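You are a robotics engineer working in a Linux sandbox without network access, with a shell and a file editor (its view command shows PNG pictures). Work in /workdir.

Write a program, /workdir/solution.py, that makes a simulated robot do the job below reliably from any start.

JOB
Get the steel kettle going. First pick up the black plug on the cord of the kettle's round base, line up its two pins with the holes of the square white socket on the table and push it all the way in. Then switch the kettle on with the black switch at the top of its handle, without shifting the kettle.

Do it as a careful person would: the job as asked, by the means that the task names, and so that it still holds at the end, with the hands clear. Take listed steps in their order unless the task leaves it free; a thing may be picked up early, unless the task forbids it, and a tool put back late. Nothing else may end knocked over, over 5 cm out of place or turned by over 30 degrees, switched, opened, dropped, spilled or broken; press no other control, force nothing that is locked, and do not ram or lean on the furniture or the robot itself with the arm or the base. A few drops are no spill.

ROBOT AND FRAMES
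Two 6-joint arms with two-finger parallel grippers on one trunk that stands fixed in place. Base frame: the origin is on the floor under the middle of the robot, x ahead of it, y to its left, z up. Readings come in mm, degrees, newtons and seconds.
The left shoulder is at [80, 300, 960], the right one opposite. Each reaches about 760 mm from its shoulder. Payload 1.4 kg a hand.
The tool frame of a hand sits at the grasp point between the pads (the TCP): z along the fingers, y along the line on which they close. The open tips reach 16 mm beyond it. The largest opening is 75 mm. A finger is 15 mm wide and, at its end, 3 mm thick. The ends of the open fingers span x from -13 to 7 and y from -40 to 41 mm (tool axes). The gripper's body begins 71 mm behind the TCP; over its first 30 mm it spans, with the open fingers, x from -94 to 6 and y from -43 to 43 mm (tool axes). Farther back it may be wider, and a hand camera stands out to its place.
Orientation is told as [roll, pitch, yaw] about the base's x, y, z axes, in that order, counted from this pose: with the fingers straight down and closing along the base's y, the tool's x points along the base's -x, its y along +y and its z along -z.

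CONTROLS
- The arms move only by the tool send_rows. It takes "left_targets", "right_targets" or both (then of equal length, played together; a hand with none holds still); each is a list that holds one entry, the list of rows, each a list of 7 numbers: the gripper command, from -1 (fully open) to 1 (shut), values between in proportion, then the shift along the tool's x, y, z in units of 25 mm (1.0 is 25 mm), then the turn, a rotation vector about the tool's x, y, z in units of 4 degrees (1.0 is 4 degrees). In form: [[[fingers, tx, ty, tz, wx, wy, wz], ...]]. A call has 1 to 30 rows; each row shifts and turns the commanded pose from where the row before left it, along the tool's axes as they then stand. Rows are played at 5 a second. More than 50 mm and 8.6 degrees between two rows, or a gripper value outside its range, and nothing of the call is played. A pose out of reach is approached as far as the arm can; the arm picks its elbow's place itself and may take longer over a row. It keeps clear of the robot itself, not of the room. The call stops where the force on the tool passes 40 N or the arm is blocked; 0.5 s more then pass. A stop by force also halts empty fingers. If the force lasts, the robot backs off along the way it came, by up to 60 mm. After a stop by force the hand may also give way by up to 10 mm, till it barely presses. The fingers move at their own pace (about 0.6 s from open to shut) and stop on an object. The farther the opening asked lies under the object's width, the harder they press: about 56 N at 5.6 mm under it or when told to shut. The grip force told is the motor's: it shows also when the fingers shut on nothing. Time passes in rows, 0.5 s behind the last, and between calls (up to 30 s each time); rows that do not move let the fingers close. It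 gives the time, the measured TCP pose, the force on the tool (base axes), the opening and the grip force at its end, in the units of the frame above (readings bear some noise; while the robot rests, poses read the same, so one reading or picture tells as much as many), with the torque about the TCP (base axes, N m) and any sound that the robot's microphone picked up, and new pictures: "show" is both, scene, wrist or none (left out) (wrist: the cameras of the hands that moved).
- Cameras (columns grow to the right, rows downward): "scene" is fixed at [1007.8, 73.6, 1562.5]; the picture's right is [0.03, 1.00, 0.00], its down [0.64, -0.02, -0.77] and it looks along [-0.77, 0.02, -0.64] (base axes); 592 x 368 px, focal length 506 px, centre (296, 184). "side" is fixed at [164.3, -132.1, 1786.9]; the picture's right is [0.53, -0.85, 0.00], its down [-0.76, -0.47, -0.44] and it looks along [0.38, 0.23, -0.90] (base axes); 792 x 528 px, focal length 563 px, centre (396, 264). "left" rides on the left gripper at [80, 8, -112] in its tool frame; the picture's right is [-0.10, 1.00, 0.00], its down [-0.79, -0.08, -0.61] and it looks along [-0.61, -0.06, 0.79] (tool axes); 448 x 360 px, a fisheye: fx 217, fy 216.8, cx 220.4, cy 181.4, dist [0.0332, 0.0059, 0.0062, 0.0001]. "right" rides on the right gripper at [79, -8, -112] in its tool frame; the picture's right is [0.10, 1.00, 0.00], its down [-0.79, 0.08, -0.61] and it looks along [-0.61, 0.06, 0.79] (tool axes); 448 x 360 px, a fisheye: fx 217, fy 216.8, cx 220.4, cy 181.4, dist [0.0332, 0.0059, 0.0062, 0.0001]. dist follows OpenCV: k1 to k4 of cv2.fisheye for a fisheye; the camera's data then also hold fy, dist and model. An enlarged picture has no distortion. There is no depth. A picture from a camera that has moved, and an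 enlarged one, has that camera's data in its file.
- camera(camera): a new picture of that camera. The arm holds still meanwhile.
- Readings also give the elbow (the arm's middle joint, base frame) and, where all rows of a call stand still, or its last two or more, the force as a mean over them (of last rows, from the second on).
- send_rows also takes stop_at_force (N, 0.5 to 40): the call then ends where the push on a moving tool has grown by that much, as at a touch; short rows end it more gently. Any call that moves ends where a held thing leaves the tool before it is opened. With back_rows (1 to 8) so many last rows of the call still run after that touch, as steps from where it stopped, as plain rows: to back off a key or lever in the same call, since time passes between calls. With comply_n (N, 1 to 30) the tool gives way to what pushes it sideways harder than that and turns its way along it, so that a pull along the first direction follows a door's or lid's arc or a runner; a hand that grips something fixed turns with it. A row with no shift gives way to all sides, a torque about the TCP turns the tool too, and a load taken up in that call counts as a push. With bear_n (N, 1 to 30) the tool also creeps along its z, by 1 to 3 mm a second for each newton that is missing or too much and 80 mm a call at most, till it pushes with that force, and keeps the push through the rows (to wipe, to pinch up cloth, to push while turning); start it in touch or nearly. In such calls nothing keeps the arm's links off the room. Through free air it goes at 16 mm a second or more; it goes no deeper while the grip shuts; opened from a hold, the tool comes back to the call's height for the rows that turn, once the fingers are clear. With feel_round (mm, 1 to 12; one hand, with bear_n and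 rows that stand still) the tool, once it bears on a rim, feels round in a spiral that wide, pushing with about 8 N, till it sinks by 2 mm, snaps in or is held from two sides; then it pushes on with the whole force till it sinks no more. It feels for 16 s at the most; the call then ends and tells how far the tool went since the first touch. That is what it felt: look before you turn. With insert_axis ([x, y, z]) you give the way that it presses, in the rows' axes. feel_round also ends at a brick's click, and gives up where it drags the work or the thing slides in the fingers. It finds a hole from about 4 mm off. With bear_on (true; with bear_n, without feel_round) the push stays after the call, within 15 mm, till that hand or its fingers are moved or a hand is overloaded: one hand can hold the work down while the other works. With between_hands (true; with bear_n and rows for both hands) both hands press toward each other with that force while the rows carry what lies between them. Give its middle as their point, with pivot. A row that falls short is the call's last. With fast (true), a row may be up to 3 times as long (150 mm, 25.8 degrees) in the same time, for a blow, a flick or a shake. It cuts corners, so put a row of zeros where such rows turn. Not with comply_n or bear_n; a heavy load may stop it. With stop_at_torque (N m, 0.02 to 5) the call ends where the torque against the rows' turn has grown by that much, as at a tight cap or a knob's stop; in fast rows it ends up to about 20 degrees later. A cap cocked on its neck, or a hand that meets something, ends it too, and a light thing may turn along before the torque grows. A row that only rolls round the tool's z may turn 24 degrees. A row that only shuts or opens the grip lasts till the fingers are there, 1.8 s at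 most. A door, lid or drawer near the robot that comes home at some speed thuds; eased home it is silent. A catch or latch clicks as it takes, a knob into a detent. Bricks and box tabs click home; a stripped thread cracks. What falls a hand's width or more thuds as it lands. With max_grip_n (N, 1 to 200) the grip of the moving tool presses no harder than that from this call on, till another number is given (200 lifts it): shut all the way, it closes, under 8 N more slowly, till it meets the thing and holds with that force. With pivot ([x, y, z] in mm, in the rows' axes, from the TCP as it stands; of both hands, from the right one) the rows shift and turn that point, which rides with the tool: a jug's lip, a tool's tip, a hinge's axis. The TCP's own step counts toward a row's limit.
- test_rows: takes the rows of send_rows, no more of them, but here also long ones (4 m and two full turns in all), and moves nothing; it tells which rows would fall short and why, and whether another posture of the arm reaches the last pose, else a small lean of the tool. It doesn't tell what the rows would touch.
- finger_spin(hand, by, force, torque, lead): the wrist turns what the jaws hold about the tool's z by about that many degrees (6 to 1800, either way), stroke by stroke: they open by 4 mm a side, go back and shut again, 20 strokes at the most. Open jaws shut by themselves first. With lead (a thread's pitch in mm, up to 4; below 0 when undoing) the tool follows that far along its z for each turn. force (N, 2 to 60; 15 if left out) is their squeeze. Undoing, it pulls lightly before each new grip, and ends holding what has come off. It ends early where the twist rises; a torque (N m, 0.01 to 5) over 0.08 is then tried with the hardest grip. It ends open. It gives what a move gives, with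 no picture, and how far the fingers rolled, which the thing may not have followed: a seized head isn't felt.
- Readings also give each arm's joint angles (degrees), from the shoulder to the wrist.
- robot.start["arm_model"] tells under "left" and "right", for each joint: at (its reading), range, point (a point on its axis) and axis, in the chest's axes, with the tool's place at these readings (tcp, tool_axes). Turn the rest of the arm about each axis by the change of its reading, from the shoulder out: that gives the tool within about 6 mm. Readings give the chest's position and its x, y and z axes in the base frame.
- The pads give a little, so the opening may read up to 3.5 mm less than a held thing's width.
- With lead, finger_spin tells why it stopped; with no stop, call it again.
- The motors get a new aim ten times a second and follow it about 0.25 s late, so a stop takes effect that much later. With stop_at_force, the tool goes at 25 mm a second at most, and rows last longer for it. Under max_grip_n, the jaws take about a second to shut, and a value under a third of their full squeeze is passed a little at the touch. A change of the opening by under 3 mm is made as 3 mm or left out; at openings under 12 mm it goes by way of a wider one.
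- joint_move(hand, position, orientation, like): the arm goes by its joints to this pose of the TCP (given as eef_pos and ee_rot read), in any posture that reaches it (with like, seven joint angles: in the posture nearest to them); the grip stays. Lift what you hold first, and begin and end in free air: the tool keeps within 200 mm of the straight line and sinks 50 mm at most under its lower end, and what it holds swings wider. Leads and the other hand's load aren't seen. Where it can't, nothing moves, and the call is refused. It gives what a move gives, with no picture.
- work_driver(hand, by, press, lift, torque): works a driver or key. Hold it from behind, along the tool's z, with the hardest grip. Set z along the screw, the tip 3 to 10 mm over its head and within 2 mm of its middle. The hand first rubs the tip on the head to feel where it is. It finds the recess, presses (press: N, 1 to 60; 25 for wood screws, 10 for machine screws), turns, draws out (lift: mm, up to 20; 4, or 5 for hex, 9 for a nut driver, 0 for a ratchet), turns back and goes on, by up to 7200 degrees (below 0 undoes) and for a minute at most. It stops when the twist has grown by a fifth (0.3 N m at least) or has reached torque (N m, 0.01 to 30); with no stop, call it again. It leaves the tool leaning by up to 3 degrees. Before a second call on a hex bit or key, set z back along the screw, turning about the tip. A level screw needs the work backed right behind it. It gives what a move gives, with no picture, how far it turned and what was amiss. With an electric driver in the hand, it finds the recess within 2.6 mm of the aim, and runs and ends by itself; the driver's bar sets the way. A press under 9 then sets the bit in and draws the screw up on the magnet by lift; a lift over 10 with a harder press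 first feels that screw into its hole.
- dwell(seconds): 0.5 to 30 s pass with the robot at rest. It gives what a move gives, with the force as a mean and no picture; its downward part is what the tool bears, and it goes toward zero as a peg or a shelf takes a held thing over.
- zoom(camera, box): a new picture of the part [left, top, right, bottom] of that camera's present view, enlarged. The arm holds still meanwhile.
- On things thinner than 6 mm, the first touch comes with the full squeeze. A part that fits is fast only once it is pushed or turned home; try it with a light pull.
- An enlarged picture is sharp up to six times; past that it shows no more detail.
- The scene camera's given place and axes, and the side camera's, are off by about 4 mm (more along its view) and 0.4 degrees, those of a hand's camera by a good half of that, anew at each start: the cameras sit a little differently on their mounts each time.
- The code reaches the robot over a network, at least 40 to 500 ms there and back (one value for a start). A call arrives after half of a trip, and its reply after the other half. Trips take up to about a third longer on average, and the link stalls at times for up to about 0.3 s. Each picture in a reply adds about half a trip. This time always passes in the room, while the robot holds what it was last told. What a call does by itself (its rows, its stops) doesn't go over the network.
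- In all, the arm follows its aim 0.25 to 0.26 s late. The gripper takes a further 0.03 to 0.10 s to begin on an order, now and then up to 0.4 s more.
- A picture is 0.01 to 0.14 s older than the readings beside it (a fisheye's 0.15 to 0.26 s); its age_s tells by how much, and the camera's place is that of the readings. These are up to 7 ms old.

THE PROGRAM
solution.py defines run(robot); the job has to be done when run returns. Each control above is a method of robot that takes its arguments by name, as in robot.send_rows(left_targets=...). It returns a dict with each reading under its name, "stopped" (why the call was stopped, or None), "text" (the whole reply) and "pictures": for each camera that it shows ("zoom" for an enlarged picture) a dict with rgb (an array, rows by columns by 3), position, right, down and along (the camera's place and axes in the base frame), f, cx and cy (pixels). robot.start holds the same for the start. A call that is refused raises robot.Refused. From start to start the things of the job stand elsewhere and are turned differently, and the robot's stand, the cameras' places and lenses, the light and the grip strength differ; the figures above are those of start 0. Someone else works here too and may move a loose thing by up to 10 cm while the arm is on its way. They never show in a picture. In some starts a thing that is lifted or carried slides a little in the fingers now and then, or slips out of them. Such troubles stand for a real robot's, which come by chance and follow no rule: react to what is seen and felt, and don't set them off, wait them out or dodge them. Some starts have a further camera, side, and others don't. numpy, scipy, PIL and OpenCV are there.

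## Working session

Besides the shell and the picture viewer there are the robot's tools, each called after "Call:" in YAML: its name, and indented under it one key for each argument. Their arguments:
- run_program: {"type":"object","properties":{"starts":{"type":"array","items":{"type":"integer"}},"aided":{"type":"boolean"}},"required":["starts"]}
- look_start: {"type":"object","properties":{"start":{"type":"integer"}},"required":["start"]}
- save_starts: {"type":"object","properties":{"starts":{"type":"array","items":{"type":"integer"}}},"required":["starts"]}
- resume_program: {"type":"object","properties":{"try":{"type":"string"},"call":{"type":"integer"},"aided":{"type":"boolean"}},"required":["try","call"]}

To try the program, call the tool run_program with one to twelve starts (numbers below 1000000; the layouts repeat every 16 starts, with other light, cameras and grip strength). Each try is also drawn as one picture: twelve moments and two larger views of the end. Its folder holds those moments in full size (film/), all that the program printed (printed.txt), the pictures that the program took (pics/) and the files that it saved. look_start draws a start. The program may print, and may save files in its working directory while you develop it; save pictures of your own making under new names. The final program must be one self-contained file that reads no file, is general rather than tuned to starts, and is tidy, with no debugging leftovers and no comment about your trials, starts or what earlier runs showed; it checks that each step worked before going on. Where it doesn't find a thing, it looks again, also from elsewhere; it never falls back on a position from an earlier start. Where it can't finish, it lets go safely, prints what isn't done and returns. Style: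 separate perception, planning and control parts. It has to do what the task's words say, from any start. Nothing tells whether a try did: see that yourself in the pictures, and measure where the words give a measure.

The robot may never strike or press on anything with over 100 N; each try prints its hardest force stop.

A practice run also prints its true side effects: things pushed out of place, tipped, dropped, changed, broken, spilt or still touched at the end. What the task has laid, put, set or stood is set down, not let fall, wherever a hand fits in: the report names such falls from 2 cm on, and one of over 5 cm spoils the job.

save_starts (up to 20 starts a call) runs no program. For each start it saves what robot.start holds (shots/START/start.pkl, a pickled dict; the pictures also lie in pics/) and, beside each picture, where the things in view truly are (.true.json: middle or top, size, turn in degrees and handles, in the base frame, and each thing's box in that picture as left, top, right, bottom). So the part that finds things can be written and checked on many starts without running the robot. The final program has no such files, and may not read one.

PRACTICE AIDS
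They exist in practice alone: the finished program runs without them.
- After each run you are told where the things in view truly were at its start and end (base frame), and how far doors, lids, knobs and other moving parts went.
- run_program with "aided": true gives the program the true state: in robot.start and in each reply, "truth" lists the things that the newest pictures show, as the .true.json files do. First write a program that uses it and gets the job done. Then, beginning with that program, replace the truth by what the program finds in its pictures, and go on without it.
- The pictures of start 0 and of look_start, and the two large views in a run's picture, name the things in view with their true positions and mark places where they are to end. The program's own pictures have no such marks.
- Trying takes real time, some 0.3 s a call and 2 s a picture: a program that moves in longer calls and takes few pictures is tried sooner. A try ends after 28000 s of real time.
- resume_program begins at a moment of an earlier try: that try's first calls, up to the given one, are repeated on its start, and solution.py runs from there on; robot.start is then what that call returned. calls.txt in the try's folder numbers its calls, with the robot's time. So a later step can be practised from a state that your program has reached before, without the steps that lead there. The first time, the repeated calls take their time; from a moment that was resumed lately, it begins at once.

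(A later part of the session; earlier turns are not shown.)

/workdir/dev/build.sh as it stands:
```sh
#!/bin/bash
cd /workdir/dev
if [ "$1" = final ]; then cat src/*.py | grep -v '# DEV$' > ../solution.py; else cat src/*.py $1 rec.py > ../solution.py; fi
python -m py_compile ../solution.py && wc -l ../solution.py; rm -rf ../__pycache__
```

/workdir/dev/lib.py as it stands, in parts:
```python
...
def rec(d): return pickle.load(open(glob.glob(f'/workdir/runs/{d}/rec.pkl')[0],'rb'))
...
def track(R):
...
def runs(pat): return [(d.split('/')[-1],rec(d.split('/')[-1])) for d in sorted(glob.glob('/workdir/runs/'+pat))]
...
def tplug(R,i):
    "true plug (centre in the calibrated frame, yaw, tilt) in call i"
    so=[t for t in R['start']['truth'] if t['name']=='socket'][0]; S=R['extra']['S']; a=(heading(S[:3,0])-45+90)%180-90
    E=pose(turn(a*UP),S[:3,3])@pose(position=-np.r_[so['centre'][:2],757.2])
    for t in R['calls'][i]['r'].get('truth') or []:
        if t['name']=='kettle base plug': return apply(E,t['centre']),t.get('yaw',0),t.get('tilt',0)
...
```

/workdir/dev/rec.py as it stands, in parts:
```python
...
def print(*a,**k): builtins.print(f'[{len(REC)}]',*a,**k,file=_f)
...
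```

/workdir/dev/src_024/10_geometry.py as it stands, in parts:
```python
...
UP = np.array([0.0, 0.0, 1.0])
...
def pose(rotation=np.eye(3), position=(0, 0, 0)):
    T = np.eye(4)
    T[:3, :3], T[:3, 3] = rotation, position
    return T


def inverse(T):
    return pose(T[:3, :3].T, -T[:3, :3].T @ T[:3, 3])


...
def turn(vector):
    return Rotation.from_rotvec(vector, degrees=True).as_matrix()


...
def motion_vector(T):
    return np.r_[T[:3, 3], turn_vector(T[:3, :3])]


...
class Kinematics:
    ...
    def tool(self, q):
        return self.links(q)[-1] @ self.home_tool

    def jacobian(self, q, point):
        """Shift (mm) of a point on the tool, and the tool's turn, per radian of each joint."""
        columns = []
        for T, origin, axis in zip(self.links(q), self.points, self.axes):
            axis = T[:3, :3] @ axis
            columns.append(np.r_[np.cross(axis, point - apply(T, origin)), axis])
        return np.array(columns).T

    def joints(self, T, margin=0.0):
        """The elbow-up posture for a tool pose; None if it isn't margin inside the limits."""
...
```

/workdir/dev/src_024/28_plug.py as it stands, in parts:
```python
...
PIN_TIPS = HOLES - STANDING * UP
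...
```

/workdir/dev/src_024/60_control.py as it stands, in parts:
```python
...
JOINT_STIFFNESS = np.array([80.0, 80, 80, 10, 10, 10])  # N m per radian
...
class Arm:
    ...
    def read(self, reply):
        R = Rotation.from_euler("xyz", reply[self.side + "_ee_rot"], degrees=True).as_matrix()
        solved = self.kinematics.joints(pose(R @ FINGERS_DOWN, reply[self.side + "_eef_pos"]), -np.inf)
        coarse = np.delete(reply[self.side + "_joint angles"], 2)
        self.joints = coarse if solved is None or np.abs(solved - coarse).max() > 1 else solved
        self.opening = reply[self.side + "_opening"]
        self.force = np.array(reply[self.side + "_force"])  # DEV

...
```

```bash
cd /workdir/dev && python - <<'E'
from lib import *
for d in ('024_start254','021_start238','023_start244','023_start246'):
    R=rec(d); print(d,R['extra']['offsets'])
    K,L=track(R)
    for i,tag,aim,q in L:
        if tag=='push':
            r=R['calls'][i]['r']; t=tplug(R,min(i+1,len(R['calls'])-1))
            print(i,r['left_force'],r['left_torque'],q,None if aim is None else aim-q,r['left_opening'],r['left_finger_force'],r.get('heard'),t and t[0][2].round(1))
            if r.get('heard'): break
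E
```

```text
024_start254 [-0.01 -0.38  0.02 -0.79 -0.32 -0.01]
103 [2.3, -1.9, 6.6] [0.1, 0.03, -0.01] [ 38.36  59.47  59.49  42.34 109.52  38.27] [ 0.24  2.41  1.33  1.59 -0.94  0.15] 53.2 50.4 None 774.5
105 [-1.4, 1.6, 8.4] [-0.15, -0.11, -0.15] [ 38.64  60.63  58.28  43.16 110.27  38.6 ] [ 0.17  3.09  2.36  2.04 -1.76  0.24] 53.2 50.5 None 770.5
107 [0.2, -0.1, 11.3] [0.12, -0.08, -0.01] [ 38.54  60.67  58.72  42.62 110.07  38.39] [ 0.1   4.35  3.22  2.65 -2.57  0.39] 53.2 50.8 None 769.5
109 [2.1, -2.1, 17.3] [0.01, -0.18, 0.01] [ 38.46  61.04  58.34  43.02 110.06  38.35] [ 0.03  5.82  4.23  3.41 -3.59  0.45] 53.2 51.0 None 768.5
111 [2.0, -1.6, 21.5] [0.08, -0.21, 0.08] [ 38.41  60.44  60.14  41.86 109.95  38.21] [-0.07  7.31  4.9   4.51 -4.31  0.36] 53.2 50.4 None 768.5
113 [0.6, -0.7, 25.3] [-0.11, -0.23, -0.02] [ 38.42  61.3   58.51  43.56 109.8   38.29] [-0.08  8.88  5.75  5.06 -4.81  0.77] 52.8 50.1 None 768.5
115 [0.3, 0.5, 28.4] [-0.13, -0.19, 0.04] [ 38.56  60.79  60.83  41.56 109.9   38.2 ] [-0.03 10.02  6.27  6.77 -5.55  0.38] 52.8 50.5 None 768.5
117 [-0.6, -0.1, 31.9] [-0.13, -0.29, 0.09] [ 38.37  60.97  60.52  41.98 109.77  38.19] [-0.11 11.35  7.25  6.67 -6.41  0.32] 52.8 49.5 None 769.5
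119 [-0.9, 0.8, 33.9] [-0.03, -0.3, 0.09] [ 38.33  60.66  61.15  41.49 109.41  38.17] [-0.14 12.3   7.31  7.52 -6.35  0.37] 52.8 50.1 None 769.5
121 [5.9, -4.0, 1.5] [-0.05, 0.0, -0.01] [ 38.41  59.96  61.08  39.81 109.93  38.46] [ 0.13  0.32  0.39  1.05 -0.38  0.15] 53.2 51.0 snap 764.5
021_start238 [-0.   -0.34 -0.01 -0.79 -0.15 -0.24]
97 [-4.9, 5.2, 3.5] [0.07, -0.05, -0.01] [ 37.22  58.17  61.52  40.82 105.48  37.23] [ 0.22  1.77  1.48  1.52 -0.96  0.13] 53.1 51.4 None 773.0
99 [2.8, -2.1, 10.0] [0.06, 0.03, 0.07] [ 37.24  58.07  62.73  39.5  105.55  37.46] [ 0.25  3.25  1.67  2.81 -1.37 -0.17] 53.1 50.3 None 769.0
101 [-0.5, 1.0, 12.1] [0.05, -0.11, 0.12] [ 37.28  58.09  62.99  39.24 105.57  37.32] [ 0.27  4.65  2.42  3.44 -1.63 -0.12] 53.1 51.3 None 769.0
103 [-2.5, 2.6, 17.0] [0.03, -0.17, 0.06] [ 37.34  58.07  63.36  39.09 105.65  37.33] [ 0.18  6.24  3.03  4.77 -2.23 -0.12] 53.1 50.3 None 769.0
105 [-0.1, 0.9, 21.1] [-0.13, -0.23, 0.02] [ 37.35  58.86  61.85  40.71 105.63  37.58] [ 0.17  7.75  3.93  5.65 -2.66  0.05] 53.1 50.7 None 769.0
107 [-2.5, 1.4, 24.2] [-0.06, -0.29, 0.11] [ 37.42  58.88  62.33  40.71 105.77  37.51] [ 0.19  8.85  5.22  6.23 -3.22 -0.09] 53.1 50.1 None 769.0
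109 [1.1, -1.4, 26.7] [-0.14, -0.28, 0.09] [ 37.39  58.77  63.87  39.37 105.72  37.32] [ 0.19 10.28  5.23  8.33 -3.75 -0.08] 53.1 50.2 None 768.0
111 [-3.9, 2.6, 30.8] [0.0, -0.41, 0.18] [ 37.36  58.49  64.72  38.61 105.66  37.15] [ 0.2  11.76  5.89  8.81 -4.03 -0.24] 53.1 51.0 None 768.0
113 [-4.1, 2.4, 32.6] [-0.11, -0.41, 0.18] [ 37.26  58.73  64.28  39.1  105.7   37.22] [ 0.14 12.73  5.92  9.32 -4.44 -0.33] 53.1 51.2 None 768.0
115 [-3.1, 3.1, 3.9] [0.12, 0.02, 0.05] [ 37.38  57.7   63.23  38.97 106.35  37.57] [ 0.2   0.78  0.59 -0.15 -0.41 -0.  ] 53.1 50.6 None 770.0
116 [-1.3, 0.8, -0.8] [0.01, -0.01, -0.02] [ 37.48  57.66  63.1   39.06 106.59  37.63] [ 0.23 -0.2  -0.34 -0.37  0.01  0.28] 53.1 50.7 None 770.0
117 [1.1, 0.4, -1.0] [0.05, 0.09, -0.06] [ 37.57  57.72  62.99  39.18 106.84  37.73] [ 0.24 -0.31 -0.35 -0.4  -0.    0.25] 53.1 50.9 None 770.0
118 [-2.2, 3.5, -0.7] [0.06, 0.01, -0.04] [ 37.54  57.83  62.42  39.39 106.69  37.72] [ 0.27 -0.41  0.21 -0.61  0.15  0.25] 58.2 0.1 None 770.0
119 [0.4, 1.4, -0.4] [0.01, 0.0, -0.06] [ 37.64  57.8   62.7   38.51 106.74  37.72] [ 0.18 -0.39 -0.07  0.26  0.09  0.26] 75.0 0.2 None 770.0
120 [-1.3, 2.4, 0.0] [-0.02, -0.01, -0.03] [ 37.85  57.82  62.66  37.82 106.83  37.79] [ 0.11 -0.26 -0.42  0.42  0.16  0.28] 75.0 0.1 None 770.0
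121 [-3.5, 3.4, -0.9] [-0.02, 0.05, -0.03] [ 38.08  57.85  62.16  38.15 107.    37.85] [ 0.11 -0.28  0.03 -0.61  0.08  0.28] 75.0 0.0 None 770.0
122 [-1.0, 1.6, -0.2] [-0.02, 0.0, -0.03] [ 38.14  57.9   61.46  38.36 107.11  37.95] [ 0.27 -0.29  0.24 -0.49  0.14  0.25] 75.0 0.1 None 770.0
123 [2.3, -1.8, -2.6] [-0.02, 0.0, -0.06] [ 38.66  53.04  59.65  44.71 107.39  38.66] [ 0.25 -0.7  -1.5   1.03  0.4   0.19] 75.0 0.1 None 770.0
137 [-1.9, 1.8, 8.7] [0.0, -0.05, -0.05] [34.07 54.47 71.87 27.6  85.57 -9.99] [-0.27  2.62  1.72  2.21 -0.16 -0.02] 35.4 51.2 None 769.0
139 [-1.3, 0.2, 10.8] [0.09, -0.06, 0.03] [33.81 54.87 71.14 28.41 85.16 -9.99] [-0.19  4.11  1.85  3.96 -0.15  0.15] 35.4 51.1 None 769.0
141 [-2.5, 0.6, 13.6] [0.01, -0.12, -0.05] [ 33.68  55.09  70.89  28.72  84.79 -10.04] [-0.2   5.16  2.62  5.05  0.37  0.2 ] 35.4 51.0 None 769.0
143 [0.2, -0.7, 18.6] [-0.05, -0.16, 0.02] [ 33.59  55.18  70.93  28.92  84.61 -10.15] [-0.06  6.58  3.61  6.46  0.85  0.28] 35.4 51.3 None 769.0
145 [0.1, -0.4, 21.1] [-0.06, -0.17, -0.05] [ 33.58  54.96  71.97  28.41  84.6  -10.09] [-0.19  8.08  4.15  8.1   0.92  0.29] 35.4 51.2 None 769.0
147 [-1.2, 0.5, 25.9] [-0.12, -0.24, -0.05] [ 33.48  55.16  72.18  28.34  84.46 -10.12] [-0.07  9.35  5.25  9.62  1.33  0.2 ] 35.4 51.3 None 769.0
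149 [-0.9, -0.2, 29.0] [-0.18, -0.39, -0.02] [ 33.55  55.9   71.51  29.06  84.53 -10.13] [-0.2  10.76  5.78 11.01  1.54 -0.  ] 35.4 50.4 None 768.0
151 [-3.7, 1.2, 32.2] [-0.22, -0.37, -0.09] [ 33.71  55.7   72.11  28.54  84.63 -10.06] [-0.15 11.93  7.04 11.55  1.68 -0.01] 35.4 51.0 None 768.0
153 [-4.5, 3.0, 33.7] [-0.24, -0.48, 0.0] [ 33.62  56.02  71.57  29.09  84.55 -10.17] [ 0.02 12.84  7.   12.41  1.77  0.11] 35.4 51.5 None 768.0
155 [-1.6, -0.1, 3.9] [0.0, -0.04, 0.01] [ 33.61  54.63  71.25  28.17  84.4  -10.14] [ 0.06  1.44  0.29  0.96  0.38 -0.06] 35.4 51.0 None 769.0
156 [-2.4, 1.1, -0.2] [0.07, 0.07, 0.04] [ 33.6   54.59  71.25  28.11  84.38 -10.14] [ 0.06  0.09 -0.03  0.11  0.25 -0.04] 35.4 50.8 None 769.0
157 [1.0, -0.3, 0.3] [0.04, 0.0, 0.03] [ 33.6   54.6   71.2   28.17  84.28 -10.15] [ 0.06  0.03  0.03 -0.01  0.33 -0.02] 35.4 50.8 None 769.0
158 [0.0, -0.9, 1.1] [0.0, 0.0, 0.01] [ 33.6   54.6   71.2   28.17  84.28 -10.15] [ 0.06  0.03  0.03 -0.01  0.33 -0.02] 40.2 0.1 None 769.0
159 [-0.7, -0.4, 0.8] [0.0, 0.0, 0.0] [ 33.59  54.59  71.22  28.16  84.27 -10.15] [ 0.07  0.05  0.01 -0.    0.33 -0.02] 61.2 0.0 None 769.0
160 [0.9, -0.3, -0.2] [0.0, 0.01, 0.02] [ 33.59  54.59  71.22  28.16  84.27 -10.15] [ 0.05  0.05 -0.02  0.05  0.23 -0.03] 61.2 0.0 None 769.0
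161 [0.0, -0.5, 0.6] [0.0, 0.02, -0.02] [ 33.59  54.59  71.22  28.16  84.27 -10.15] [ 0.05  0.05 -0.02  0.05  0.23 -0.03] 61.2 0.0 None 769.0
162 [-0.1, 0.3, 0.1] [-0.02, 0.02, 0.01] [ 33.59  54.59  71.22  28.16  84.27 -10.15] [ 0.05  0.05 -0.02  0.05  0.23 -0.03] 61.2 0.0 None 769.0
163 [6.3, -3.9, -1.6] [-0.01, 0.0, 0.02] [ 33.56  49.61  69.6   35.24  84.39 -10.13] [-0.21 -0.98 -0.4   0.39 -0.19 -0.44] 61.2 0.0 None 769.0
177 [3.8, -2.9, 5.2] [0.05, -0.04, -0.06] [33.69 54.84 70.8  28.55 84.78 -9.63] [0.04 1.22 2.62 1.39 0.36 0.28] 35.4 51.5 None 769.0
179 [0.8, -0.3, 7.0] [-0.06, -0.06, 0.02] [33.71 54.61 71.42 28.05 84.83 -9.69] [-0.02  3.17  1.54  4.36  0.46  0.16] 35.4 51.0 None 769.0
181 [-1.7, 1.9, 10.7] [0.0, -0.07, -0.02] [33.82 54.68 71.55 28.03 84.87 -9.7 ] [-0.06  3.87  2.92  4.99  0.69  0.17] 35.4 51.4 None 769.0
183 [0.9, -1.7, 15.6] [0.07, -0.03, 0.02] [33.76 54.4  72.47 27.29 84.92 -9.75] [-0.06  5.43  3.67  6.77  0.43 -0.12] 35.4 50.4 None 769.0
185 [1.3, -1.1, 18.0] [-0.08, -0.09, 0.0] [33.72 54.7  72.04 27.93 84.89 -9.83] [-0.03  7.09  4.15  8.57  0.92  0.06] 35.4 51.2 None 769.0
187 [2.0, -1.3, 23.3] [-0.08, -0.07, 0.01] [33.65 54.52 72.93 27.42 84.9  -9.91] [-0.08  8.56  4.75 10.12  0.99  0.04] 35.4 50.6 None 769.0
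189 [-0.1, 0.2, 24.8] [-0.09, -0.23, -0.01] [33.66 55.41 72.23 28.24 84.96 -9.8 ] [-0.09  9.42  6.08 11.21  1.32  0.04] 35.4 50.8 None 769.0
191 [0.3, -1.4, 29.4] [-0.17, -0.31, -0.04] [33.71 55.73 71.78 28.76 85.05 -9.78] [-0.08 11.1   6.33 12.06  1.52  0.11] 35.4 50.9 None 769.0
193 [4.9, -4.0, 32.8] [-0.13, -0.22, 0.02] [33.68 55.69 71.93 28.65 85.04 -9.81] [-0.07 11.64  7.35 12.32  1.57  0.07] 35.4 50.8 None 768.0
195 [2.1, -0.5, 3.8] [-0.01, -0.02, 0.05] [33.71 54.51 71.31 27.97 84.69 -9.85] [0.04 1.05 1.   0.49 0.65 0.01] 35.4 50.9 None 770.0
196 [-1.6, 0.4, 0.5] [0.03, 0.01, 0.01] [33.72 54.39 71.49 27.72 84.66 -9.82] [ 0.06 -0.    0.21  0.06  0.33 -0.06] 35.4 50.2 None 770.0
197 [2.7, -2.7, 1.8] [0.01, 0.02, 0.04] [33.68 54.41 71.42 27.77 84.65 -9.85] [ 0.11 -0.15  0.45 -0.24  0.32  0.01] 35.4 50.8 None 770.0
198 [1.9, -1.5, 0.6] [-0.01, 0.07, 0.0] [33.66 54.43 71.49 27.68 84.68 -9.79] [ 0.14 -0.17  0.38 -0.15  0.29 -0.06] 40.2 0.0 None 770.0
199 [-2.5, 1.1, 0.1] [0.0, -0.02, -0.02] [33.7  54.42 71.45 28.23 84.68 -9.79] [ 0.09 -0.16  0.42 -0.7   0.28 -0.06] 61.2 0.2 None 770.0
200 [2.6, -1.7, 0.1] [-0.04, 0.04, 0.01] [33.69 54.39 71.59 28.12 84.68 -9.8 ] [ 0.08 -0.09  0.24 -0.08  0.31 -0.02] 61.2 0.1 None 770.0
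201 [3.7, -2.2, -0.2] [-0.02, 0.03, 0.04] [33.68 54.38 72.33 27.69 84.73 -9.84] [ 0.08 -0.12 -0.36  0.24  0.26  0.01] 61.2 0.0 None 770.0
202 [2.2, -2.2, -0.1] [0.02, 0.07, 0.0] [33.63 54.39 72.38 27.74 84.67 -9.8 ] [ 0.12 -0.14  0.34 -0.25  0.36 -0.07] 61.2 0.1 None 770.0
203 [-0.4, -0.6, -2.1] [-0.03, -0.01, 0.01] [33.53 49.46 70.93 35.03 84.72 -9.87] [-0.09 -1.21 -0.22  0.   -0.   -0.32] 61.2 0.1 None 770.0
215 [5.8, -3.8, 8.6] [0.15, 0.06, -0.03] [33.51 54.59 71.02 28.75 84.38 -9.9 ] [0.1  2.64 1.83 2.18 0.4  0.2 ] 35.4 50.9 None 769.0
217 [-5.1, 2.7, 11.2] [0.0, -0.16, 0.11] [ 33.53  54.96  70.43  29.47  84.39 -10.1 ] [0.04 3.7  2.79 3.05 0.43 0.31] 35.4 51.2 None 769.0
219 [-1.0, -0.4, 13.4] [0.05, -0.09, -0.01] [33.49 54.89 70.74 29.24 84.36 -9.96] [0.13 5.17 2.75 4.97 0.75 0.24] 35.4 51.1 None 769.0
221 [1.3, -1.1, 18.1] [-0.04, -0.14, 0.0] [ 33.4   54.33  72.29  27.88  84.16 -10.01] [0.06 6.59 3.67 6.67 0.87 0.09] 35.4 50.7 None 769.0
223 [-0.7, -0.4, 21.1] [0.05, -0.14, 0.07] [ 33.2   54.68  72.06  28.57  83.65 -10.17] [-0.    7.9   4.66  7.78  1.04 -0.24] 35.4 51.2 None 769.0
225 [-1.9, 0.9, 25.3] [-0.1, -0.18, -0.07] [33.4  55.47 70.97 29.84 83.84 -9.98] [0.14 9.23 5.52 9.03 1.9  0.15] 35.4 50.7 None 768.0
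227 [2.4, -1.1, 28.2] [-0.18, -0.18, -0.05] [ 33.6   55.67  71.52  29.37  84.   -10.  ] [ 0.14 10.69  6.04 10.84  2.05  0.11] 35.4 50.8 None 768.0
229 [3.1, -0.6, 31.5] [-0.14, -0.24, -0.04] [ 33.72  55.9   71.22  29.7   84.25 -10.  ] [ 0.19 12.03  6.78 11.35  1.96  0.3 ] 35.4 51.2 None 768.0
231 [-2.2, 1.4, 36.7] [-0.18, -0.41, 0.01] [ 33.5   55.65  71.89  29.09  84.21 -10.  ] [ 0.21 12.68  7.56 12.06  1.73 -0.26] 35.4 51.2 None 768.0
233 [5.0, -2.7, 3.5] [0.03, -0.02, -0.02] [33.58 54.37 71.57 28.09 83.96 -9.99] [0.08 1.16 0.79 0.69 0.5  0.01] 35.4 50.6 None 768.0
234 [3.4, -2.6, 0.0] [0.14, 0.05, 0.0] [33.57 54.13 71.99 27.59 83.95 -9.88] [ 0.16  0.13  0.04  0.17  0.26 -0.08] 35.4 50.8 None 768.0
235 [4.1, -2.3, 0.2] [0.09, 0.07, 0.03] [33.55 54.14 71.98 27.6  83.94 -9.89] [ 0.17 -0.12  0.48 -0.33  0.26  0.04] 35.4 51.1 None 769.0
236 [-1.2, 0.2, 0.6] [-0.03, 0.03, 0.0] [33.47 54.2  71.88 27.65 83.91 -9.97] [ 0.26 -0.18  0.58 -0.37  0.29  0.12] 40.2 0.1 None 769.0
237 [0.5, -0.2, -0.1] [-0.01, 0.01, 0.03] [33.47 54.2  71.88 27.65 83.91 -9.97] [ 0.26 -0.18  0.58 -0.37  0.29  0.12] 61.2 0.0 None 769.0
238 [3.0, -1.8, 0.0] [-0.02, 0.02, -0.02] [33.44 54.22 72.08 27.53 83.86 -9.92] [ 0.18 -0.13  0.26 -0.21  0.3  -0.03] 61.2 0.0 None 769.0
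239 [0.9, -0.2, 0.6] [0.02, -0.01, -0.02] [33.44 54.22 72.36 27.46 83.89 -9.93] [ 0.16 -0.11  0.19 -0.25  0.21  0.04] 61.2 0.1 None 769.0
240 [-3.9, 1.9, -0.4] [-0.07, -0.05, 0.02] [33.49 54.23 72.6  27.3  83.93 -9.89] [ 0.1  -0.12  0.22 -0.16  0.21 -0.01] 61.2 0.2 None 769.0
241 [6.3, -4.0, -3.5] [0.0, -0.03, 0.01] [ 33.31  49.17  71.16  34.52  83.92 -10.03] [ 0.01 -1.14 -0.01 -0.11 -0.1  -0.26] 61.2 0.2 None 769.0
258 [8.0, -5.8, 4.5] [0.08, 0.01, 0.07] [ 33.21  54.72  71.5   28.78  83.65 -10.23] [-0.16  1.14  2.19  1.84 -0.23  0.15] 35.4 50.5 None 768.0
260 [-1.0, 1.1, 7.7] [-0.05, -0.08, 0.02] [ 33.43  54.38  72.51  27.88  83.82 -10.19] [0.17 2.51 2.25 3.87 1.2  0.08] 35.4 50.8 None 768.0
262 [-1.5, 2.0, 9.9] [-0.02, -0.06, -0.01] [ 33.54  54.58  72.11  28.56  83.97 -10.31] [0.24 3.91 2.46 5.39 1.22 0.04] 35.4 51.4 None 768.0
264 [1.1, 0.1, 12.7] [-0.07, -0.05, 0.04] [ 33.51  54.4   72.75  28.09  84.06 -10.33] [ 0.24  5.11  3.8   6.74  1.15 -0.08] 35.4 50.5 None 768.0
266 [0.8, 0.1, 16.1] [-0.19, -0.17, 0.07] [ 33.48  54.28  73.23  27.73  84.05 -10.36] [ 0.2   6.89  4.02  9.02  1.34 -0.3 ] 35.4 50.7 None 768.0
268 [0.4, -0.7, 20.5] [-0.21, -0.22, 0.07] [ 33.38  54.53  73.18  28.25  84.03 -10.51] [ 0.15  8.22  4.91 10.2   1.39 -0.08] 35.4 51.1 None 768.0
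270 [0.4, -1.7, 24.2] [-0.17, -0.21, 0.09] [ 33.33  55.28  72.53  28.96  84.1  -10.53] [-0.    9.28  6.11 11.43  1.37 -0.18] 35.4 51.0 None 768.0
272 [-3.0, 0.4, 27.3] [-0.31, -0.45, 0.07] [ 33.24  55.7   72.35  29.16  83.88 -10.56] [-0.05 10.44  6.76 12.16  1.83 -0.32] 35.4 51.0 None 768.0
274 [2.1, -2.9, 30.9] [-0.34, -0.47, 0.06] [ 33.19  55.59  72.71  28.83  83.75 -10.6 ] [-0.01 11.67  6.61 13.08  2.13 -0.19] 35.4 50.5 None 768.0
276 [-4.5, 2.5, 4.0] [-0.04, -0.03, 0.04] [ 33.31  54.77  71.7   28.37  83.43 -10.39] [ 0.05  0.57  1.33  0.01  0.54 -0.14] 35.4 51.1 None 770.0
277 [-7.3, 4.4, 1.2] [0.02, -0.09, -0.01] [ 33.35  54.54  71.38  28.91  83.5  -10.26] [ 0.11 -0.03  0.64 -0.99  0.16 -0.07] 35.4 50.9 None 770.0
278 [-2.2, 1.4, 0.4] [0.08, 0.06, 0.01] [ 33.29  54.46  71.47  28.81  83.45 -10.31] [ 0.22 -0.18  0.23 -0.36  0.27  0.11] 35.4 51.6 None 770.0
279 [-1.8, 1.9, -0.2] [-0.03, -0.05, 0.02] [ 33.27  54.44  71.47  28.82  83.44 -10.33] [ 0.25 -0.16  0.23 -0.37  0.28  0.14] 40.2 0.1 None 770.0
280 [-3.3, 2.5, -0.1] [-0.06, -0.05, -0.02] [ 33.31  54.49  71.35  28.99  83.48 -10.3 ] [ 0.2  -0.21  0.35 -0.54  0.24  0.1 ] 61.2 0.0 None 770.0
281 [-1.3, 0.7, -1.3] [-0.03, -0.07, 0.02] [ 33.21  54.49  71.28  29.06  83.48 -10.3 ] [ 0.26 -0.26  0.38 -0.52  0.23  0.06] 61.2 0.0 None 770.0
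282 [-1.4, 1.7, -1.1] [-0.04, -0.04, -0.04] [ 33.18  54.44  71.37  29.04  83.36 -10.33] [ 0.2  -0.21  0.23 -0.43  0.34  0.1 ] 61.2 0.1 None 770.0
283 [-0.3, 0.6, -0.2] [0.0, 0.0, 0.04] [ 33.16  54.44  71.35  29.06  83.36 -10.35] [ 0.18 -0.26  0.34 -0.48  0.23  0.08] 61.2 0.1 None 770.0
284 [0.1, -1.2, -2.1] [-0.03, -0.03, 0.04] [ 32.93  49.61  69.27  36.3   83.33 -10.76] [ 0.02 -1.23  0.   -0.06 -0.16  0.02] 61.2 0.0 None 770.0
296 [3.6, -1.9, 9.3] [0.12, -0.02, 0.04] [ 33.32  54.86  70.97  28.65  83.72 -10.26] [ 0.12  2.62  2.24  1.25 -0.03  0.04] 35.4 50.5 None 769.0
298 [-4.5, 1.8, 9.6] [0.02, -0.04, 0.04] [ 33.37  54.96  70.95  28.76  83.84 -10.32] [ 0.32  4.1   2.27  3.12  0.71 -0.02] 35.4 51.5 None 769.0
300 [1.5, -0.7, 13.6] [-0.05, -0.09, 0.02] [ 33.53  55.    71.02  28.73  83.93 -10.36] [0.32 5.34 2.67 4.6  1.15 0.16] 35.4 51.0 None 769.0
302 [0.7, -1.2, 17.6] [-0.06, -0.05, 0.04] [ 33.42  54.75  71.84  28.16  83.93 -10.37] [0.42 6.81 3.51 6.17 1.06 0.01] 35.4 50.7 None 769.0
304 [1.4, -1.9, 21.3] [-0.04, -0.06, 0.11] [ 33.43  55.07  71.7   28.8   83.94 -10.52] [ 0.22  8.03  4.64  7.19  1.05 -0.17] 35.4 50.6 None 769.0
306 [0.7, -1.1, 26.5] [-0.06, -0.1, 0.05] [ 33.41  55.    72.08  28.57  84.05 -10.55] [ 0.23  9.82  5.05  9.16  1.12 -0.2 ] 35.4 50.9 None 769.0
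308 [0.6, -0.6, 27.8] [-0.16, -0.25, 0.0] [ 33.5   55.43  72.53  28.2   84.08 -10.51] [ 0.13 10.72  5.97 10.72  1.47 -0.11] 35.4 50.9 None 769.0
310 [-2.2, 1.5, 31.9] [-0.2, -0.35, 0.03] [ 33.48  55.85  71.76  29.05  84.1  -10.48] [ 0.21 12.19  6.84 10.88  1.66 -0.11] 35.4 50.9 None 769.0
312 [2.6, -1.0, 34.6] [-0.24, -0.21, 0.05] [ 33.48  55.62  72.36  28.49  84.03 -10.55] [ 0.23 13.03  7.08 11.91  1.84 -0.22] 35.4 51.3 None 769.0
314 [5.4, -3.2, 4.6] [0.06, 0.11, -0.02] [ 33.5   54.69  71.35  28.01  83.84 -10.24] [ 0.2   0.93  1.57 -0.45  0.32 -0.02] 35.4 51.1 None 769.0
315 [-0.9, -0.8, 0.8] [0.07, 0.08, 0.06] [ 33.43  54.74  71.2   28.14  83.71 -10.31] [ 0.29 -0.06  0.71 -1.05  0.27  0.36] 35.4 51.4 None 769.0
316 [-1.2, 0.1, 0.6] [0.04, -0.02, 0.03] [ 33.42  54.75  71.15  28.18  83.71 -10.31] [ 0.22 -0.01  0.6  -0.96  0.14  0.3 ] 35.4 50.7 None 769.0
317 [0.6, -1.3, -0.2] [0.03, 0.02, -0.01] [ 33.42  54.75  71.15  28.18  83.71 -10.31] [ 0.22 -0.01  0.6  -0.96  0.14  0.3 ] 40.2 0.1 None 769.0
318 [0.3, -0.2, 0.5] [0.0, 0.06, 0.01] [ 33.42  54.75  71.15  28.18  83.71 -10.31] [ 0.22 -0.01  0.6  -0.96  0.14  0.3 ] 61.2 0.0 None 769.0
319 [-0.2, 0.3, 0.4] [-0.02, 0.03, 0.04] [ 33.42  54.75  71.15  28.18  83.71 -10.31] [ 0.22 -0.    0.56 -0.92  0.14  0.29] 61.2 0.0 None 769.0
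320 [0.6, 0.3, 0.1] [0.04, 0.0, 0.01] [ 33.42  54.75  71.15  28.18  83.71 -10.31] [ 0.22 -0.    0.56 -0.92  0.14  0.29] 61.2 0.0 None 769.0
321 [0.1, 0.0, 0.4] [0.01, 0.01, -0.01] [ 33.42  54.75  71.15  28.18  83.71 -10.31] [ 0.22 -0.    0.56 -0.92  0.14  0.29] 61.2 0.1 None 769.0
322 [-1.0, 0.3, -3.6] [-0.03, -0.06, 0.04] [ 33.1   50.28  68.99  35.43  83.61 -10.39] [ 0.21 -1.54  0.72 -0.76 -0.14 -0.06] 61.2 0.1 None 769.0
338 [-0.3, -1.2, 8.0] [0.09, 0.03, 0.05] [33.03 54.2  72.44 26.94 82.99 -9.91] [ 0.2   2.95  1.98  1.59  0.25 -0.06] 35.4 51.1 None 769.0
340 [-2.1, 1.9, 11.0] [-0.02, -0.03, 0.01] [33.27 54.36 72.19 27.3  83.22 -9.99] [0.37 4.39 2.12 3.39 1.36 0.06] 35.4 51.2 None 769.0
342 [-1.7, 1.9, 13.5] [-0.04, -0.04, -0.06] [33.33 54.34 72.39 27.21 83.26 -9.94] [0.51 5.38 3.04 4.43 1.65 0.31] 35.4 51.3 None 768.0
344 [-0.9, 0.9, 18.6] [0.02, -0.09, 0.09] [ 33.3   54.19  72.99  26.85  83.32 -10.06] [ 0.33  6.7   4.24  5.78  1.14 -0.14] 35.4 51.1 None 768.0
346 [-0.7, 1.1, 21.5] [-0.07, -0.1, 0.08] [ 33.27  54.3   73.21  27.06  83.25 -10.22] [ 0.21  8.62  3.9   8.19  1.26 -0.38] 35.4 51.4 None 768.0
348 [-1.3, 0.7, 25.0] [-0.06, -0.2, 0.04] [ 33.28  54.95  72.55  27.94  83.44 -10.02] [0.43 9.72 5.14 9.19 1.85 0.09] 35.4 51.1 None 768.0
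350 [1.8, -1.4, 29.4] [-0.2, -0.26, 0.01] [ 33.23  55.4   72.61  27.84  83.39 -10.1 ] [ 0.33 10.72  6.74 10.28  2.1  -0.22] 35.4 50.7 None 768.0
352 [-4.0, 2.9, 32.9] [-0.14, -0.27, 0.09] [ 33.24  55.39  72.75  27.82  83.47 -10.19] [ 0.36 12.54  6.58 11.41  2.2  -0.19] 35.4 51.0 None 768.0
354 [-3.6, 1.7, 34.5] [-0.24, -0.35, 0.02] [ 33.3   55.54  72.51  28.12  83.39 -10.24] [ 0.33 13.14  7.24 11.83  2.46 -0.15] 35.4 51.3 None 768.0
356 [-4.1, 2.6, 6.4] [0.03, -0.03, 0.02] [33.2  53.98 72.32 27.15 83.16 -9.92] [ 0.36  1.69  0.94 -0.1   0.4  -0.13] 35.4 51.4 None 770.0
357 [6.7, -3.4, 1.0] [0.1, 0.13, 0.01] [33.22 53.79 72.45 26.92 83.07 -9.96] [ 0.23  0.31  0.63 -0.84  0.25  0.23] 35.4 51.0 None 770.0
358 [1.9, -1.9, 1.3] [0.05, -0.03, 0.01] [33.18 53.85 72.38 27.02 83.12 -9.92] [ 0.3   0.06  0.82 -1.18  0.13  0.14] 35.4 50.9 None 770.0
359 [3.1, -2.4, 0.1] [0.01, 0.05, 0.03] [33.18 53.81 72.59 26.76 83.1  -9.92] [ 0.31  0.1   0.61 -0.91  0.15  0.14] 40.2 0.1 None 770.0
360 [2.7, -2.0, 0.9] [0.03, 0.04, -0.03] [33.16 53.88 72.54 26.83 83.11 -9.94] [ 0.32  0.03  0.66 -0.99  0.14  0.16] 61.2 0.1 None 770.0
361 [2.0, -1.4, 0.0] [0.02, 0.06, 0.03] [33.16 53.81 73.05 26.5  83.13 -9.95] [ 0.26  0.2   0.24 -0.74  0.15  0.2 ] 61.2 0.0 None 770.0
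362 [1.7, -2.4, 1.0] [0.07, 0.05, 0.0] [33.11 53.83 73.5  25.93 83.09 -9.98] [ 0.31  0.09  0.3  -0.5   0.21  0.22] 61.2 0.1 None 770.0
363 [-1.0, 0.4, 0.4] [0.04, 0.04, 0.01] [ 33.09  53.8   73.82  25.65  83.08 -10.01] [ 0.28  0.16  0.43 -0.79  0.18  0.21] 61.2 0.1 None 770.0
364 [1.1, -1.4, -1.9] [0.01, -0.07, 0.07] [ 32.75  48.92  72.66  32.42  82.99 -10.1 ] [ 0.19 -1.35  0.42 -0.57 -0.18 -0.21] 61.2 0.1 None 770.0
376 [4.8, -3.3, 8.4] [0.05, 0.05, -0.01] [33.42 54.45 71.03 28.93 84.04 -9.8 ] [0.39 2.83 1.6  2.07 0.52 0.53] 35.4 51.4 None 769.0
378 [-0.5, 0.1, 10.2] [-0.04, -0.03, 0.04] [33.59 53.93 72.39 27.66 84.21 -9.88] [0.36 3.86 2.73 3.06 0.77 0.31] 35.4 51.4 None 769.0
380 [-4.7, 2.8, 13.8] [-0.1, -0.1, -0.01] [33.65 54.54 71.21 29.02 84.33 -9.99] [0.61 5.52 2.15 5.24 1.33 0.58] 35.4 51.3 None 769.0
382 [-1.0, -0.9, 16.5] [-0.05, -0.18, 0.03] [33.73 54.74 71.12 29.28 84.53 -9.94] [0.48 6.48 4.08 5.93 1.15 0.37] 35.4 51.3 None 768.0
384 [1.9, -0.2, 22.1] [-0.02, -0.11, 0.03] [33.58 54.17 73.16 27.62 84.48 -9.97] [0.36 8.11 4.23 8.19 0.86 0.23] 35.4 50.6 None 768.0
386 [-2.4, 2.0, 24.6] [-0.25, -0.63, 0.03] [33.54 55.28 71.92 28.66 84.56 -9.99] [0.45 9.29 5.1  9.72 1.39 0.38] 35.4 50.8 snap 764.0
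023_start244 [-0.02  0.12 -0.44 -4.04  0.67 -0.96]
64 [2.1, 0.4, 3.7] [0.06, -0.03, -0.07] [ 33.7   61.07  55.73  51.54  61.81 -56.23] [ 0.33  1.95 -0.61  1.15 -0.11 -0.  ] 53.1 50.7 None 774.8
66 [-4.9, 4.5, 6.1] [-0.04, -0.08, 0.02] [ 33.65  61.98  54.31  52.75  61.79 -56.74] [0.27 2.65 0.94 1.   0.54 0.09] 53.1 50.7 None 773.8
68 [4.7, -2.5, 8.7] [-0.07, -0.12, -0.07] [ 33.66  62.37  55.    51.64  62.03 -56.62] [0.39 3.34 1.36 2.39 1.6  0.24] 53.1 50.7 None 767.8
70 [2.2, -0.3, 14.1] [-0.12, -0.19, -0.05] [ 33.67  62.68  54.82  51.84  62.2  -56.82] [0.41 5.27 2.27 2.64 2.8  0.24] 53.1 51.0 None 765.8
72 [0.7, -0.3, 17.0] [-0.05, -0.21, -0.06] [ 33.8   62.75  55.34  51.39  62.7  -56.71] [0.33 6.19 4.08 2.96 3.68 0.33] 53.1 50.5 None 763.8
74 [0.8, 0.5, 21.2] [-0.22, 0.01, -0.33] [ 33.82  60.77  60.45  46.86  63.   -55.75] [0.54 8.04 3.8  5.45 4.9  0.92] 52.8 50.3 snap 761.8
023_start246 [-0.02  0.06 -0.7   2.07  0.54 -1.21]
57 [5.4, -4.6, 6.3] [0.08, 0.0, -0.1] [ 44.35  71.98  35.09  51.85 109.75  45.11] [ 0.14  2.86 -0.14  2.58 -1.41  0.56] 52.7 54.4 None 772.1
59 [-5.8, 7.5, 7.4] [0.03, -0.13, -0.07] [ 44.37  72.43  35.38  51.31 109.65  45.11] [ 0.19  4.09  0.17  3.92 -2.1   0.64] 52.7 53.4 None 768.1
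61 [-5.8, 6.8, 11.7] [0.1, -0.09, 0.08] [ 44.37  70.68  39.44  48.4  109.65  44.89] [ 0.15  5.44  1.34  4.27 -2.96  0.04] 52.7 54.2 None 768.1
63 [-0.2, 1.2, 16.5] [0.04, -0.1, -0.02] [ 44.53  73.73  33.65  52.45 109.88  45.06] [ 0.18  6.29  3.61  4.32 -3.34  0.79] 52.7 53.3 None 767.1
65 [-3.1, 2.3, 19.1] [0.17, -0.16, 0.07] [ 44.34  72.41  37.45  49.75 109.11  45.01] [ 0.28  8.19  3.26  6.49 -3.77  0.19] 52.7 54.1 snap 763.1
```

```bash
cd /workdir/runs && python - <<'E'
import glob,re,collections
out=collections.defaultdict(list)
for d in sorted(glob.glob('0[12]*_start*')):
    try: L=open(d+'/log.txt').read()
    except: continue
    n=int(d.split('start')[1]); P=re.findall(r'\] push (\d+)(.*)',L)
    if P:
        k=next((i for i,p in enumerate(P) if 'snap' in p[1] or 'True' in p[1]),None)
        out[n%16].append(f"{d[1:3]}:{P[k][0] if k is not None else P[-1][0]+'?'}"+(f"(n{len(P)})" if len(P)>9 else ''))
for k in sorted(out): print(k,' '.join(out[k]))
E
```

```text
0 17:24 23:20
1 15:24 20:24 23:20
2 15:20 20:20 23:20
3 17:20 18:20 20:24 23:20
4 17:24 20:24 23:24
5 14:24 16:33? 18:20 20:33? 23:20
6 16:24 18:20 20:24 23:20
7 10:30? 14:20 20:20 23:20
8 10:30? 21:20 22:20 24:20
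9 15:20 21:20 24:20
10 15:20 21:20 24:20
11 24:20
12 21:20 24:20
13 21:20 24:20
14 16:24(n32) 18:24 21:24(n69) 22:24 24:33?
15 17:20 21:20 24:20
```

```bash
cd /workdir/runs && python - <<'E'
import glob,re
for d in sorted(glob.glob('0[12]*_start*')):
    n=int(d.split('start')[1])
    if n%16!=14 or d<'016': continue
    L=open(d+'/log.txt').read().splitlines(); print(d); row=[]; f=None
    for l in L:
        m=re.search(r'\] push (\d+)(.*)',l)
        if m: f=int(m[1]); sn='*' if m[2].strip() and 'False' not in m[2] else ''
        t=re.search(r"'centre': \[(.*?), (.*?), (.*?)\], 'yaw': (.*?), 'tilt': (\d+)",l)
        if t: tt=t
        m=re.search(r'sight \[(.*?)\] \[(.*?)\]',l)
        if m and f:
            if f>=20: row.append(f"{f}{sn} z{float(m[1].split()[2])+19:.1f}/{float(tt[3])-760:.0f} t({','.join(m[2].split())})/{tt[5]}")
            if f==33 or sn: print('  ',' | '.join(row)); row=[]
            f=None
E
```

```text
016_start190
   20 z12.4/12 t(-0.,-0.1,-0.3)/3 | 24 z12.3/12 t(-0.3,-0.1,-0.4)/3 | 28 z12.0/12 t(-0.3,-0.,-0.5)/2 | 31 z12.3/12 t(0.3,0.1,-0.5)/2 | 33 z12.3/12 t(0.2,-0.1,-0.5)/2
   20 z5.8/6 t(-0.2,0.3,-0.6)/2 | 24 z6.1/6 t(0.8,0.2,-0.8)/2 | 28 z6.3/6 t(0.4,-0.3,-0.5)/2 | 31 z6.7/6 t(0.2,-0.7,-0.5)/2 | 33 z6.5/6 t(-0.,-0.9,-0.4)/2
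   20 z5.2/5 t(-0.1,-0.8,-0.2)/2 | 24 z4.8/5 t(0.4,-1.,-0.3)/2 | 28 z4.5/4 t(-0.2,-1.2,-0.1)/2 | 31 z7.7/8 t(-1.5,-1.1,-0.1)/3 | 20 z4.4/5 t(-2.,-0.3,0.2)/2 | 24* z-0.6/0 t(1.3,-0.1,-0.1)/0
018_start206
   20 z3.8/4 t(-0.1,-0.4,-1.1)/1 | 24* z0.1/0 t(0.3,0.1,-0.7)/1
019_start222
021_start238
   20 z4.9/5 t(-0.3,0.2,0.2)/1 | 24 z5.0/5 t(-0.5,0.4,0.3)/1 | 28 z5.0/4 t(-0.2,0.4,0.5)/1 | 31 z4.7/4 t(0.3,0.8,0.3)/1 | 33 z4.7/4 t(0.3,0.1,-0.)/1
   20 z4.4/5 t(-0.1,0.4,-0.1)/0 | 24 z4.2/5 t(0.4,0.4,-0.)/0 | 28 z4.4/4 t(-0.4,-0.2,-0.)/1 | 31 z4.0/4 t(0.3,0.2,0.1)/0 | 33 z4.1/4 t(-0.,0.4,-0.2)/0
   20 z4.6/5 t(-0.1,0.6,0.1)/0 | 24 z4.4/5 t(0.5,0.6,-0.1)/0 | 28 z4.2/5 t(0.5,0.5,-0.1)/0 | 31 z4.2/5 t(-0.1,0.5,0.)/0 | 33 z4.1/4 t(-0.3,0.4,0.4)/0
   20 z4.3/5 t(0.8,-0.5,-0.3)/1 | 24 z4.1/4 t(0.2,-0.7,-0.1)/1 | 28 z4.2/4 t(0.5,-0.5,-0.3)/1 | 31 z4.1/4 t(-0.3,0.1,0.3)/0 | 33 z4.0/4 t(0.4,0.,0.3)/0
   20 z4.1/4 t(0.4,0.1,0.1)/0 | 24 z3.9/4 t(0.4,0.4,0.1)/0 | 28 z3.4/4 t(0.2,0.5,0.2)/0 | 31 z3.3/4 t(0.2,0.4,-0.)/0 | 33 z3.2/4 t(0.2,0.2,-0.1)/0
   20 z4.4/5 t(0.2,-0.1,0.2)/1 | 24 z4.7/5 t(0.2,-0.,0.)/1 | 28 z4.3/5 t(0.6,0.1,-0.)/1 | 31 z4.4/5 t(0.1,-0.1,0.2)/1 | 33 z4.1/5 t(0.8,-0.4,-0.2)/1
   20 z3.8/4 t(0.9,-0.4,-0.4)/1 | 24 z3.4/4 t(0.1,-0.2,0.1)/1 | 28 z3.3/4 t(0.5,-0.4,0.1)/1 | 31 z3.4/4 t(0.5,-0.4,0.1)/1 | 33 z3.5/4 t(0.4,-0.7,-0.4)/1
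   20 z3.2/4 t(0.8,0.1,-0.)/1 | 24* z-0.6/0 t(0.3,-0.3,-0.1)/0
022_start238
   20 z3.6/4 t(0.,0.6,-0.3)/2 | 24* z0.2/0 t(0.7,-0.7,-0.3)/1
024_start254
   20 z4.2/4 t(0.3,0.6,-0.3)/1 | 24 z4.3/4 t(-0.8,-0.1,0.3)/1 | 28 z4.8/4 t(-0.1,1.1,0.2)/1 | 31 z5.1/5 t(-0.3,0.8,0.3)/1 | 33 z5.4/5 t(0.2,0.2,0.)/1
```

```bash
cd /workdir/dev && cat > wrench.py <<'E'
from lib import *
import re,sys
num=lambda s:np.array(s.split(),float)
for d,R in runs(sys.argv[1]):
    K,L=track(R); aims={i:(a,q) for i,t,a,q in L}; off=R['extra']['offsets']; S=R['extra']['S']; K.offsets=off
    fits={i:cam@T for i,tag,T,sc,cam in R['extra']['fits']}; f=None; row=[]
    for l in open(f'/workdir/runs/{d}/log.txt'):
        m=re.search(r'\] push (\d+)(.*)',l)
        if m: f=int(m[1]); sn='*' if m[2].strip() else ''
        m=re.search(r'\[(\d+)\]\s+sight \[(.*?)\] \[(.*?)\]',l)
        if m and f:
            i=int(m[1])-1; P=fits[i]; Rr=turn(num(m[3])); O=pose(Rr,num(m[2])-12*UP-Rr@PIN_TIPS.mean(0))
            seat=min((S@pose(turn(a*UP),12*UP) for a in (0,180)),key=lambda s:np.linalg.norm(motion_vector(inverse(s)@P)))
            true=seat@O; D=true@inverse(P); a,q=aims[i-1]; qb=q+off; qt=K.joints(D@K.tool(qb),-99)
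            mouth=seat[:3,3]-19*UP
            Jt=K.jacobian(qt,mouth); Jt[:3]/=1000
            w=np.linalg.solve(Jt.T,K.jacobian(qb,P[:3,3])[:3].T@(-f*UP)/1000)
            w2=np.linalg.solve(Jt.T,np.radians(a-q)*JOINT_STIFFNESS)
            if f>=int(sys.argv[2]): print(d[9:],f'{f}{sn}',f'z{O[2,3]:.1f}','tilt',num(m[3]),'dq',(qt-qb).round(1),'Tcmd',(w[3:]@seat[:3,:3]).round(2),'Tact',(w2[3:]@seat[:3,:3]).round(2))
            f=None
E
python wrench.py '024_start254' 6; python wrench.py '02[34]_start24[0-9]' 16 | grep -v '\*'
```

```text
254 6 z10.9 tilt [ 0.5 -0.7 -0.2] dq [-0.1  0.4 -0.8  0.6  0.3  0.1] Tcmd [-0.    0.01  0.  ] Tact [-0.04  0.18  0.04]
254 9 z6.4 tilt [-0.2  0.3  0.1] dq [-0.   0.3 -0.7  0.4  0.5  0.1] Tcmd [-0.01  0.02  0.  ] Tact [ 2.59  0.42 -0.58]
254 12 z5.0 tilt [-0.1  0.5 -0. ] dq [ 0.2  0.2 -0.7  0.4  0.7  0.2] Tcmd [-0.01  0.03  0.  ] Tact [ 3.32  0.47 -0.77]
254 16 z4.5 tilt [-0.8  0.6  0.2] dq [ 0.2  0.1 -0.6  0.3  0.8  0.2] Tcmd [-0.01  0.05  0.  ] Tact [ 4.24  0.51 -1.01]
254 20 z4.2 tilt [ 0.3  0.6 -0.3] dq [ 0.2  0.  -1.   0.1  0.8  0.2] Tcmd [ 0.02  0.05 -0.  ] Tact [ 3.52  0.38 -0.87]
254 24 z4.3 tilt [-0.8 -0.1  0.3] dq [ 0.1  0.  -1.3  0.1  0.7  0.2] Tcmd [ 0.05  0.05 -0.01] Tact [ 3.79  0.46 -0.85]
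254 28 z4.8 tilt [-0.1  1.1  0.2] dq [ 0.1 -0.8 -0.9 -0.2  0.8  0.1] Tcmd [ 0.07  0.07 -0.02] Tact [ 2.87  0.35 -0.71]
254 31 z5.1 tilt [-0.3  0.8  0.3] dq [ 0.2 -0.8 -1.1 -0.1  0.8  0.3] Tcmd [ 0.08  0.08 -0.02] Tact [ 4.22  0.46 -1.08]
254 33 z5.4 tilt [0.2 0.2 0. ] dq [ 0.2 -0.8 -1.1 -0.2  0.8  0.2] Tcmd [ 0.09  0.08 -0.02] Tact [ 2.36  0.28 -0.61]
240 16 z3.2 tilt [-0.1 -0.2 -0.3] dq [-0.3 -0.9  0.7 -0.2  0.2  0.1] Tcmd [-0.04  0.02 -0.01] Tact [2.37 0.42 0.98]
241 16 z4.3 tilt [ 0.5  0.4 -0. ] dq [-0.3  0.3 -0.9  1.   0.9  0.1] Tcmd [-0.02  0.04 -0.01] Tact [ 4.74  0.29 -0.06]
242 16 z3.9 tilt [-0.6  0.3 -0.2] dq [-0.3 -0.2 -0.6  0.9  0.6 -0.2] Tcmd [-0.06  0.03  0.  ] Tact [-1.2  -0.19  0.09]
243 16 z3.4 tilt [-0.1 -0.3  0.1] dq [-0.3 -0.4  0.   0.1  0.2  0.1] Tcmd [-0.01  0.03 -0.  ] Tact [ 0.27 -0.03  0.09]
244 16 z4.2 tilt [-0.   0.  -0.5] dq [-0.5  0.6 -1.6  1.1 -0.4 -0.2] Tcmd [-0.   -0.01 -0.  ] Tact [-2.39 -0.49 -0.73]
244 20 z1.8 tilt [-0.8 -0.3 -1.7] dq [-0.4  0.6 -1.6  0.8 -0.5 -0.1] Tcmd [ 0.03 -0.02  0.  ] Tact [3.37 0.71 1.19]
245 16 z3.6 tilt [-0.4  0.2 -0. ] dq [-0.2  0.8 -2.3  1.3  0.3  0. ] Tcmd [0.01 0.02 0.01] Tact [24.03  4.56  1.53]
246 16 z4.0 tilt [-0.5  0.2  0.7] dq [-0.1  1.  -2.8  1.6  0.6  0.1] Tcmd [ 0.07  0.04 -0.01] Tact [ 2.32  0.12 -0.41]
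247 16 z4.7 tilt [-0.3 -0.2  0.2] dq [-0.3 -0.2 -0.3  0.4  0.4 -0. ] Tcmd [-0.01  0.02  0.  ] Tact [1.03 0.14 0.06]
248 16 z3.5 tilt [0.  0.4 0. ] dq [-0.2  0.1 -1.   0.9  0.4 -0.1] Tcmd [-0.04  0.02  0.  ] Tact [-0.79 -0.08 -0.07]
249 16 z3.8 tilt [-1.   0.5 -0.2] dq [-0.2 -0.1 -0.4  0.1  0.1  0. ] Tcmd [-0.02  0.01  0.  ] Tact [-1.27  0.02  0.14]
```

```bash
cd /workdir/dev && ./build.sh
```

```text
1777 ../solution.py
```

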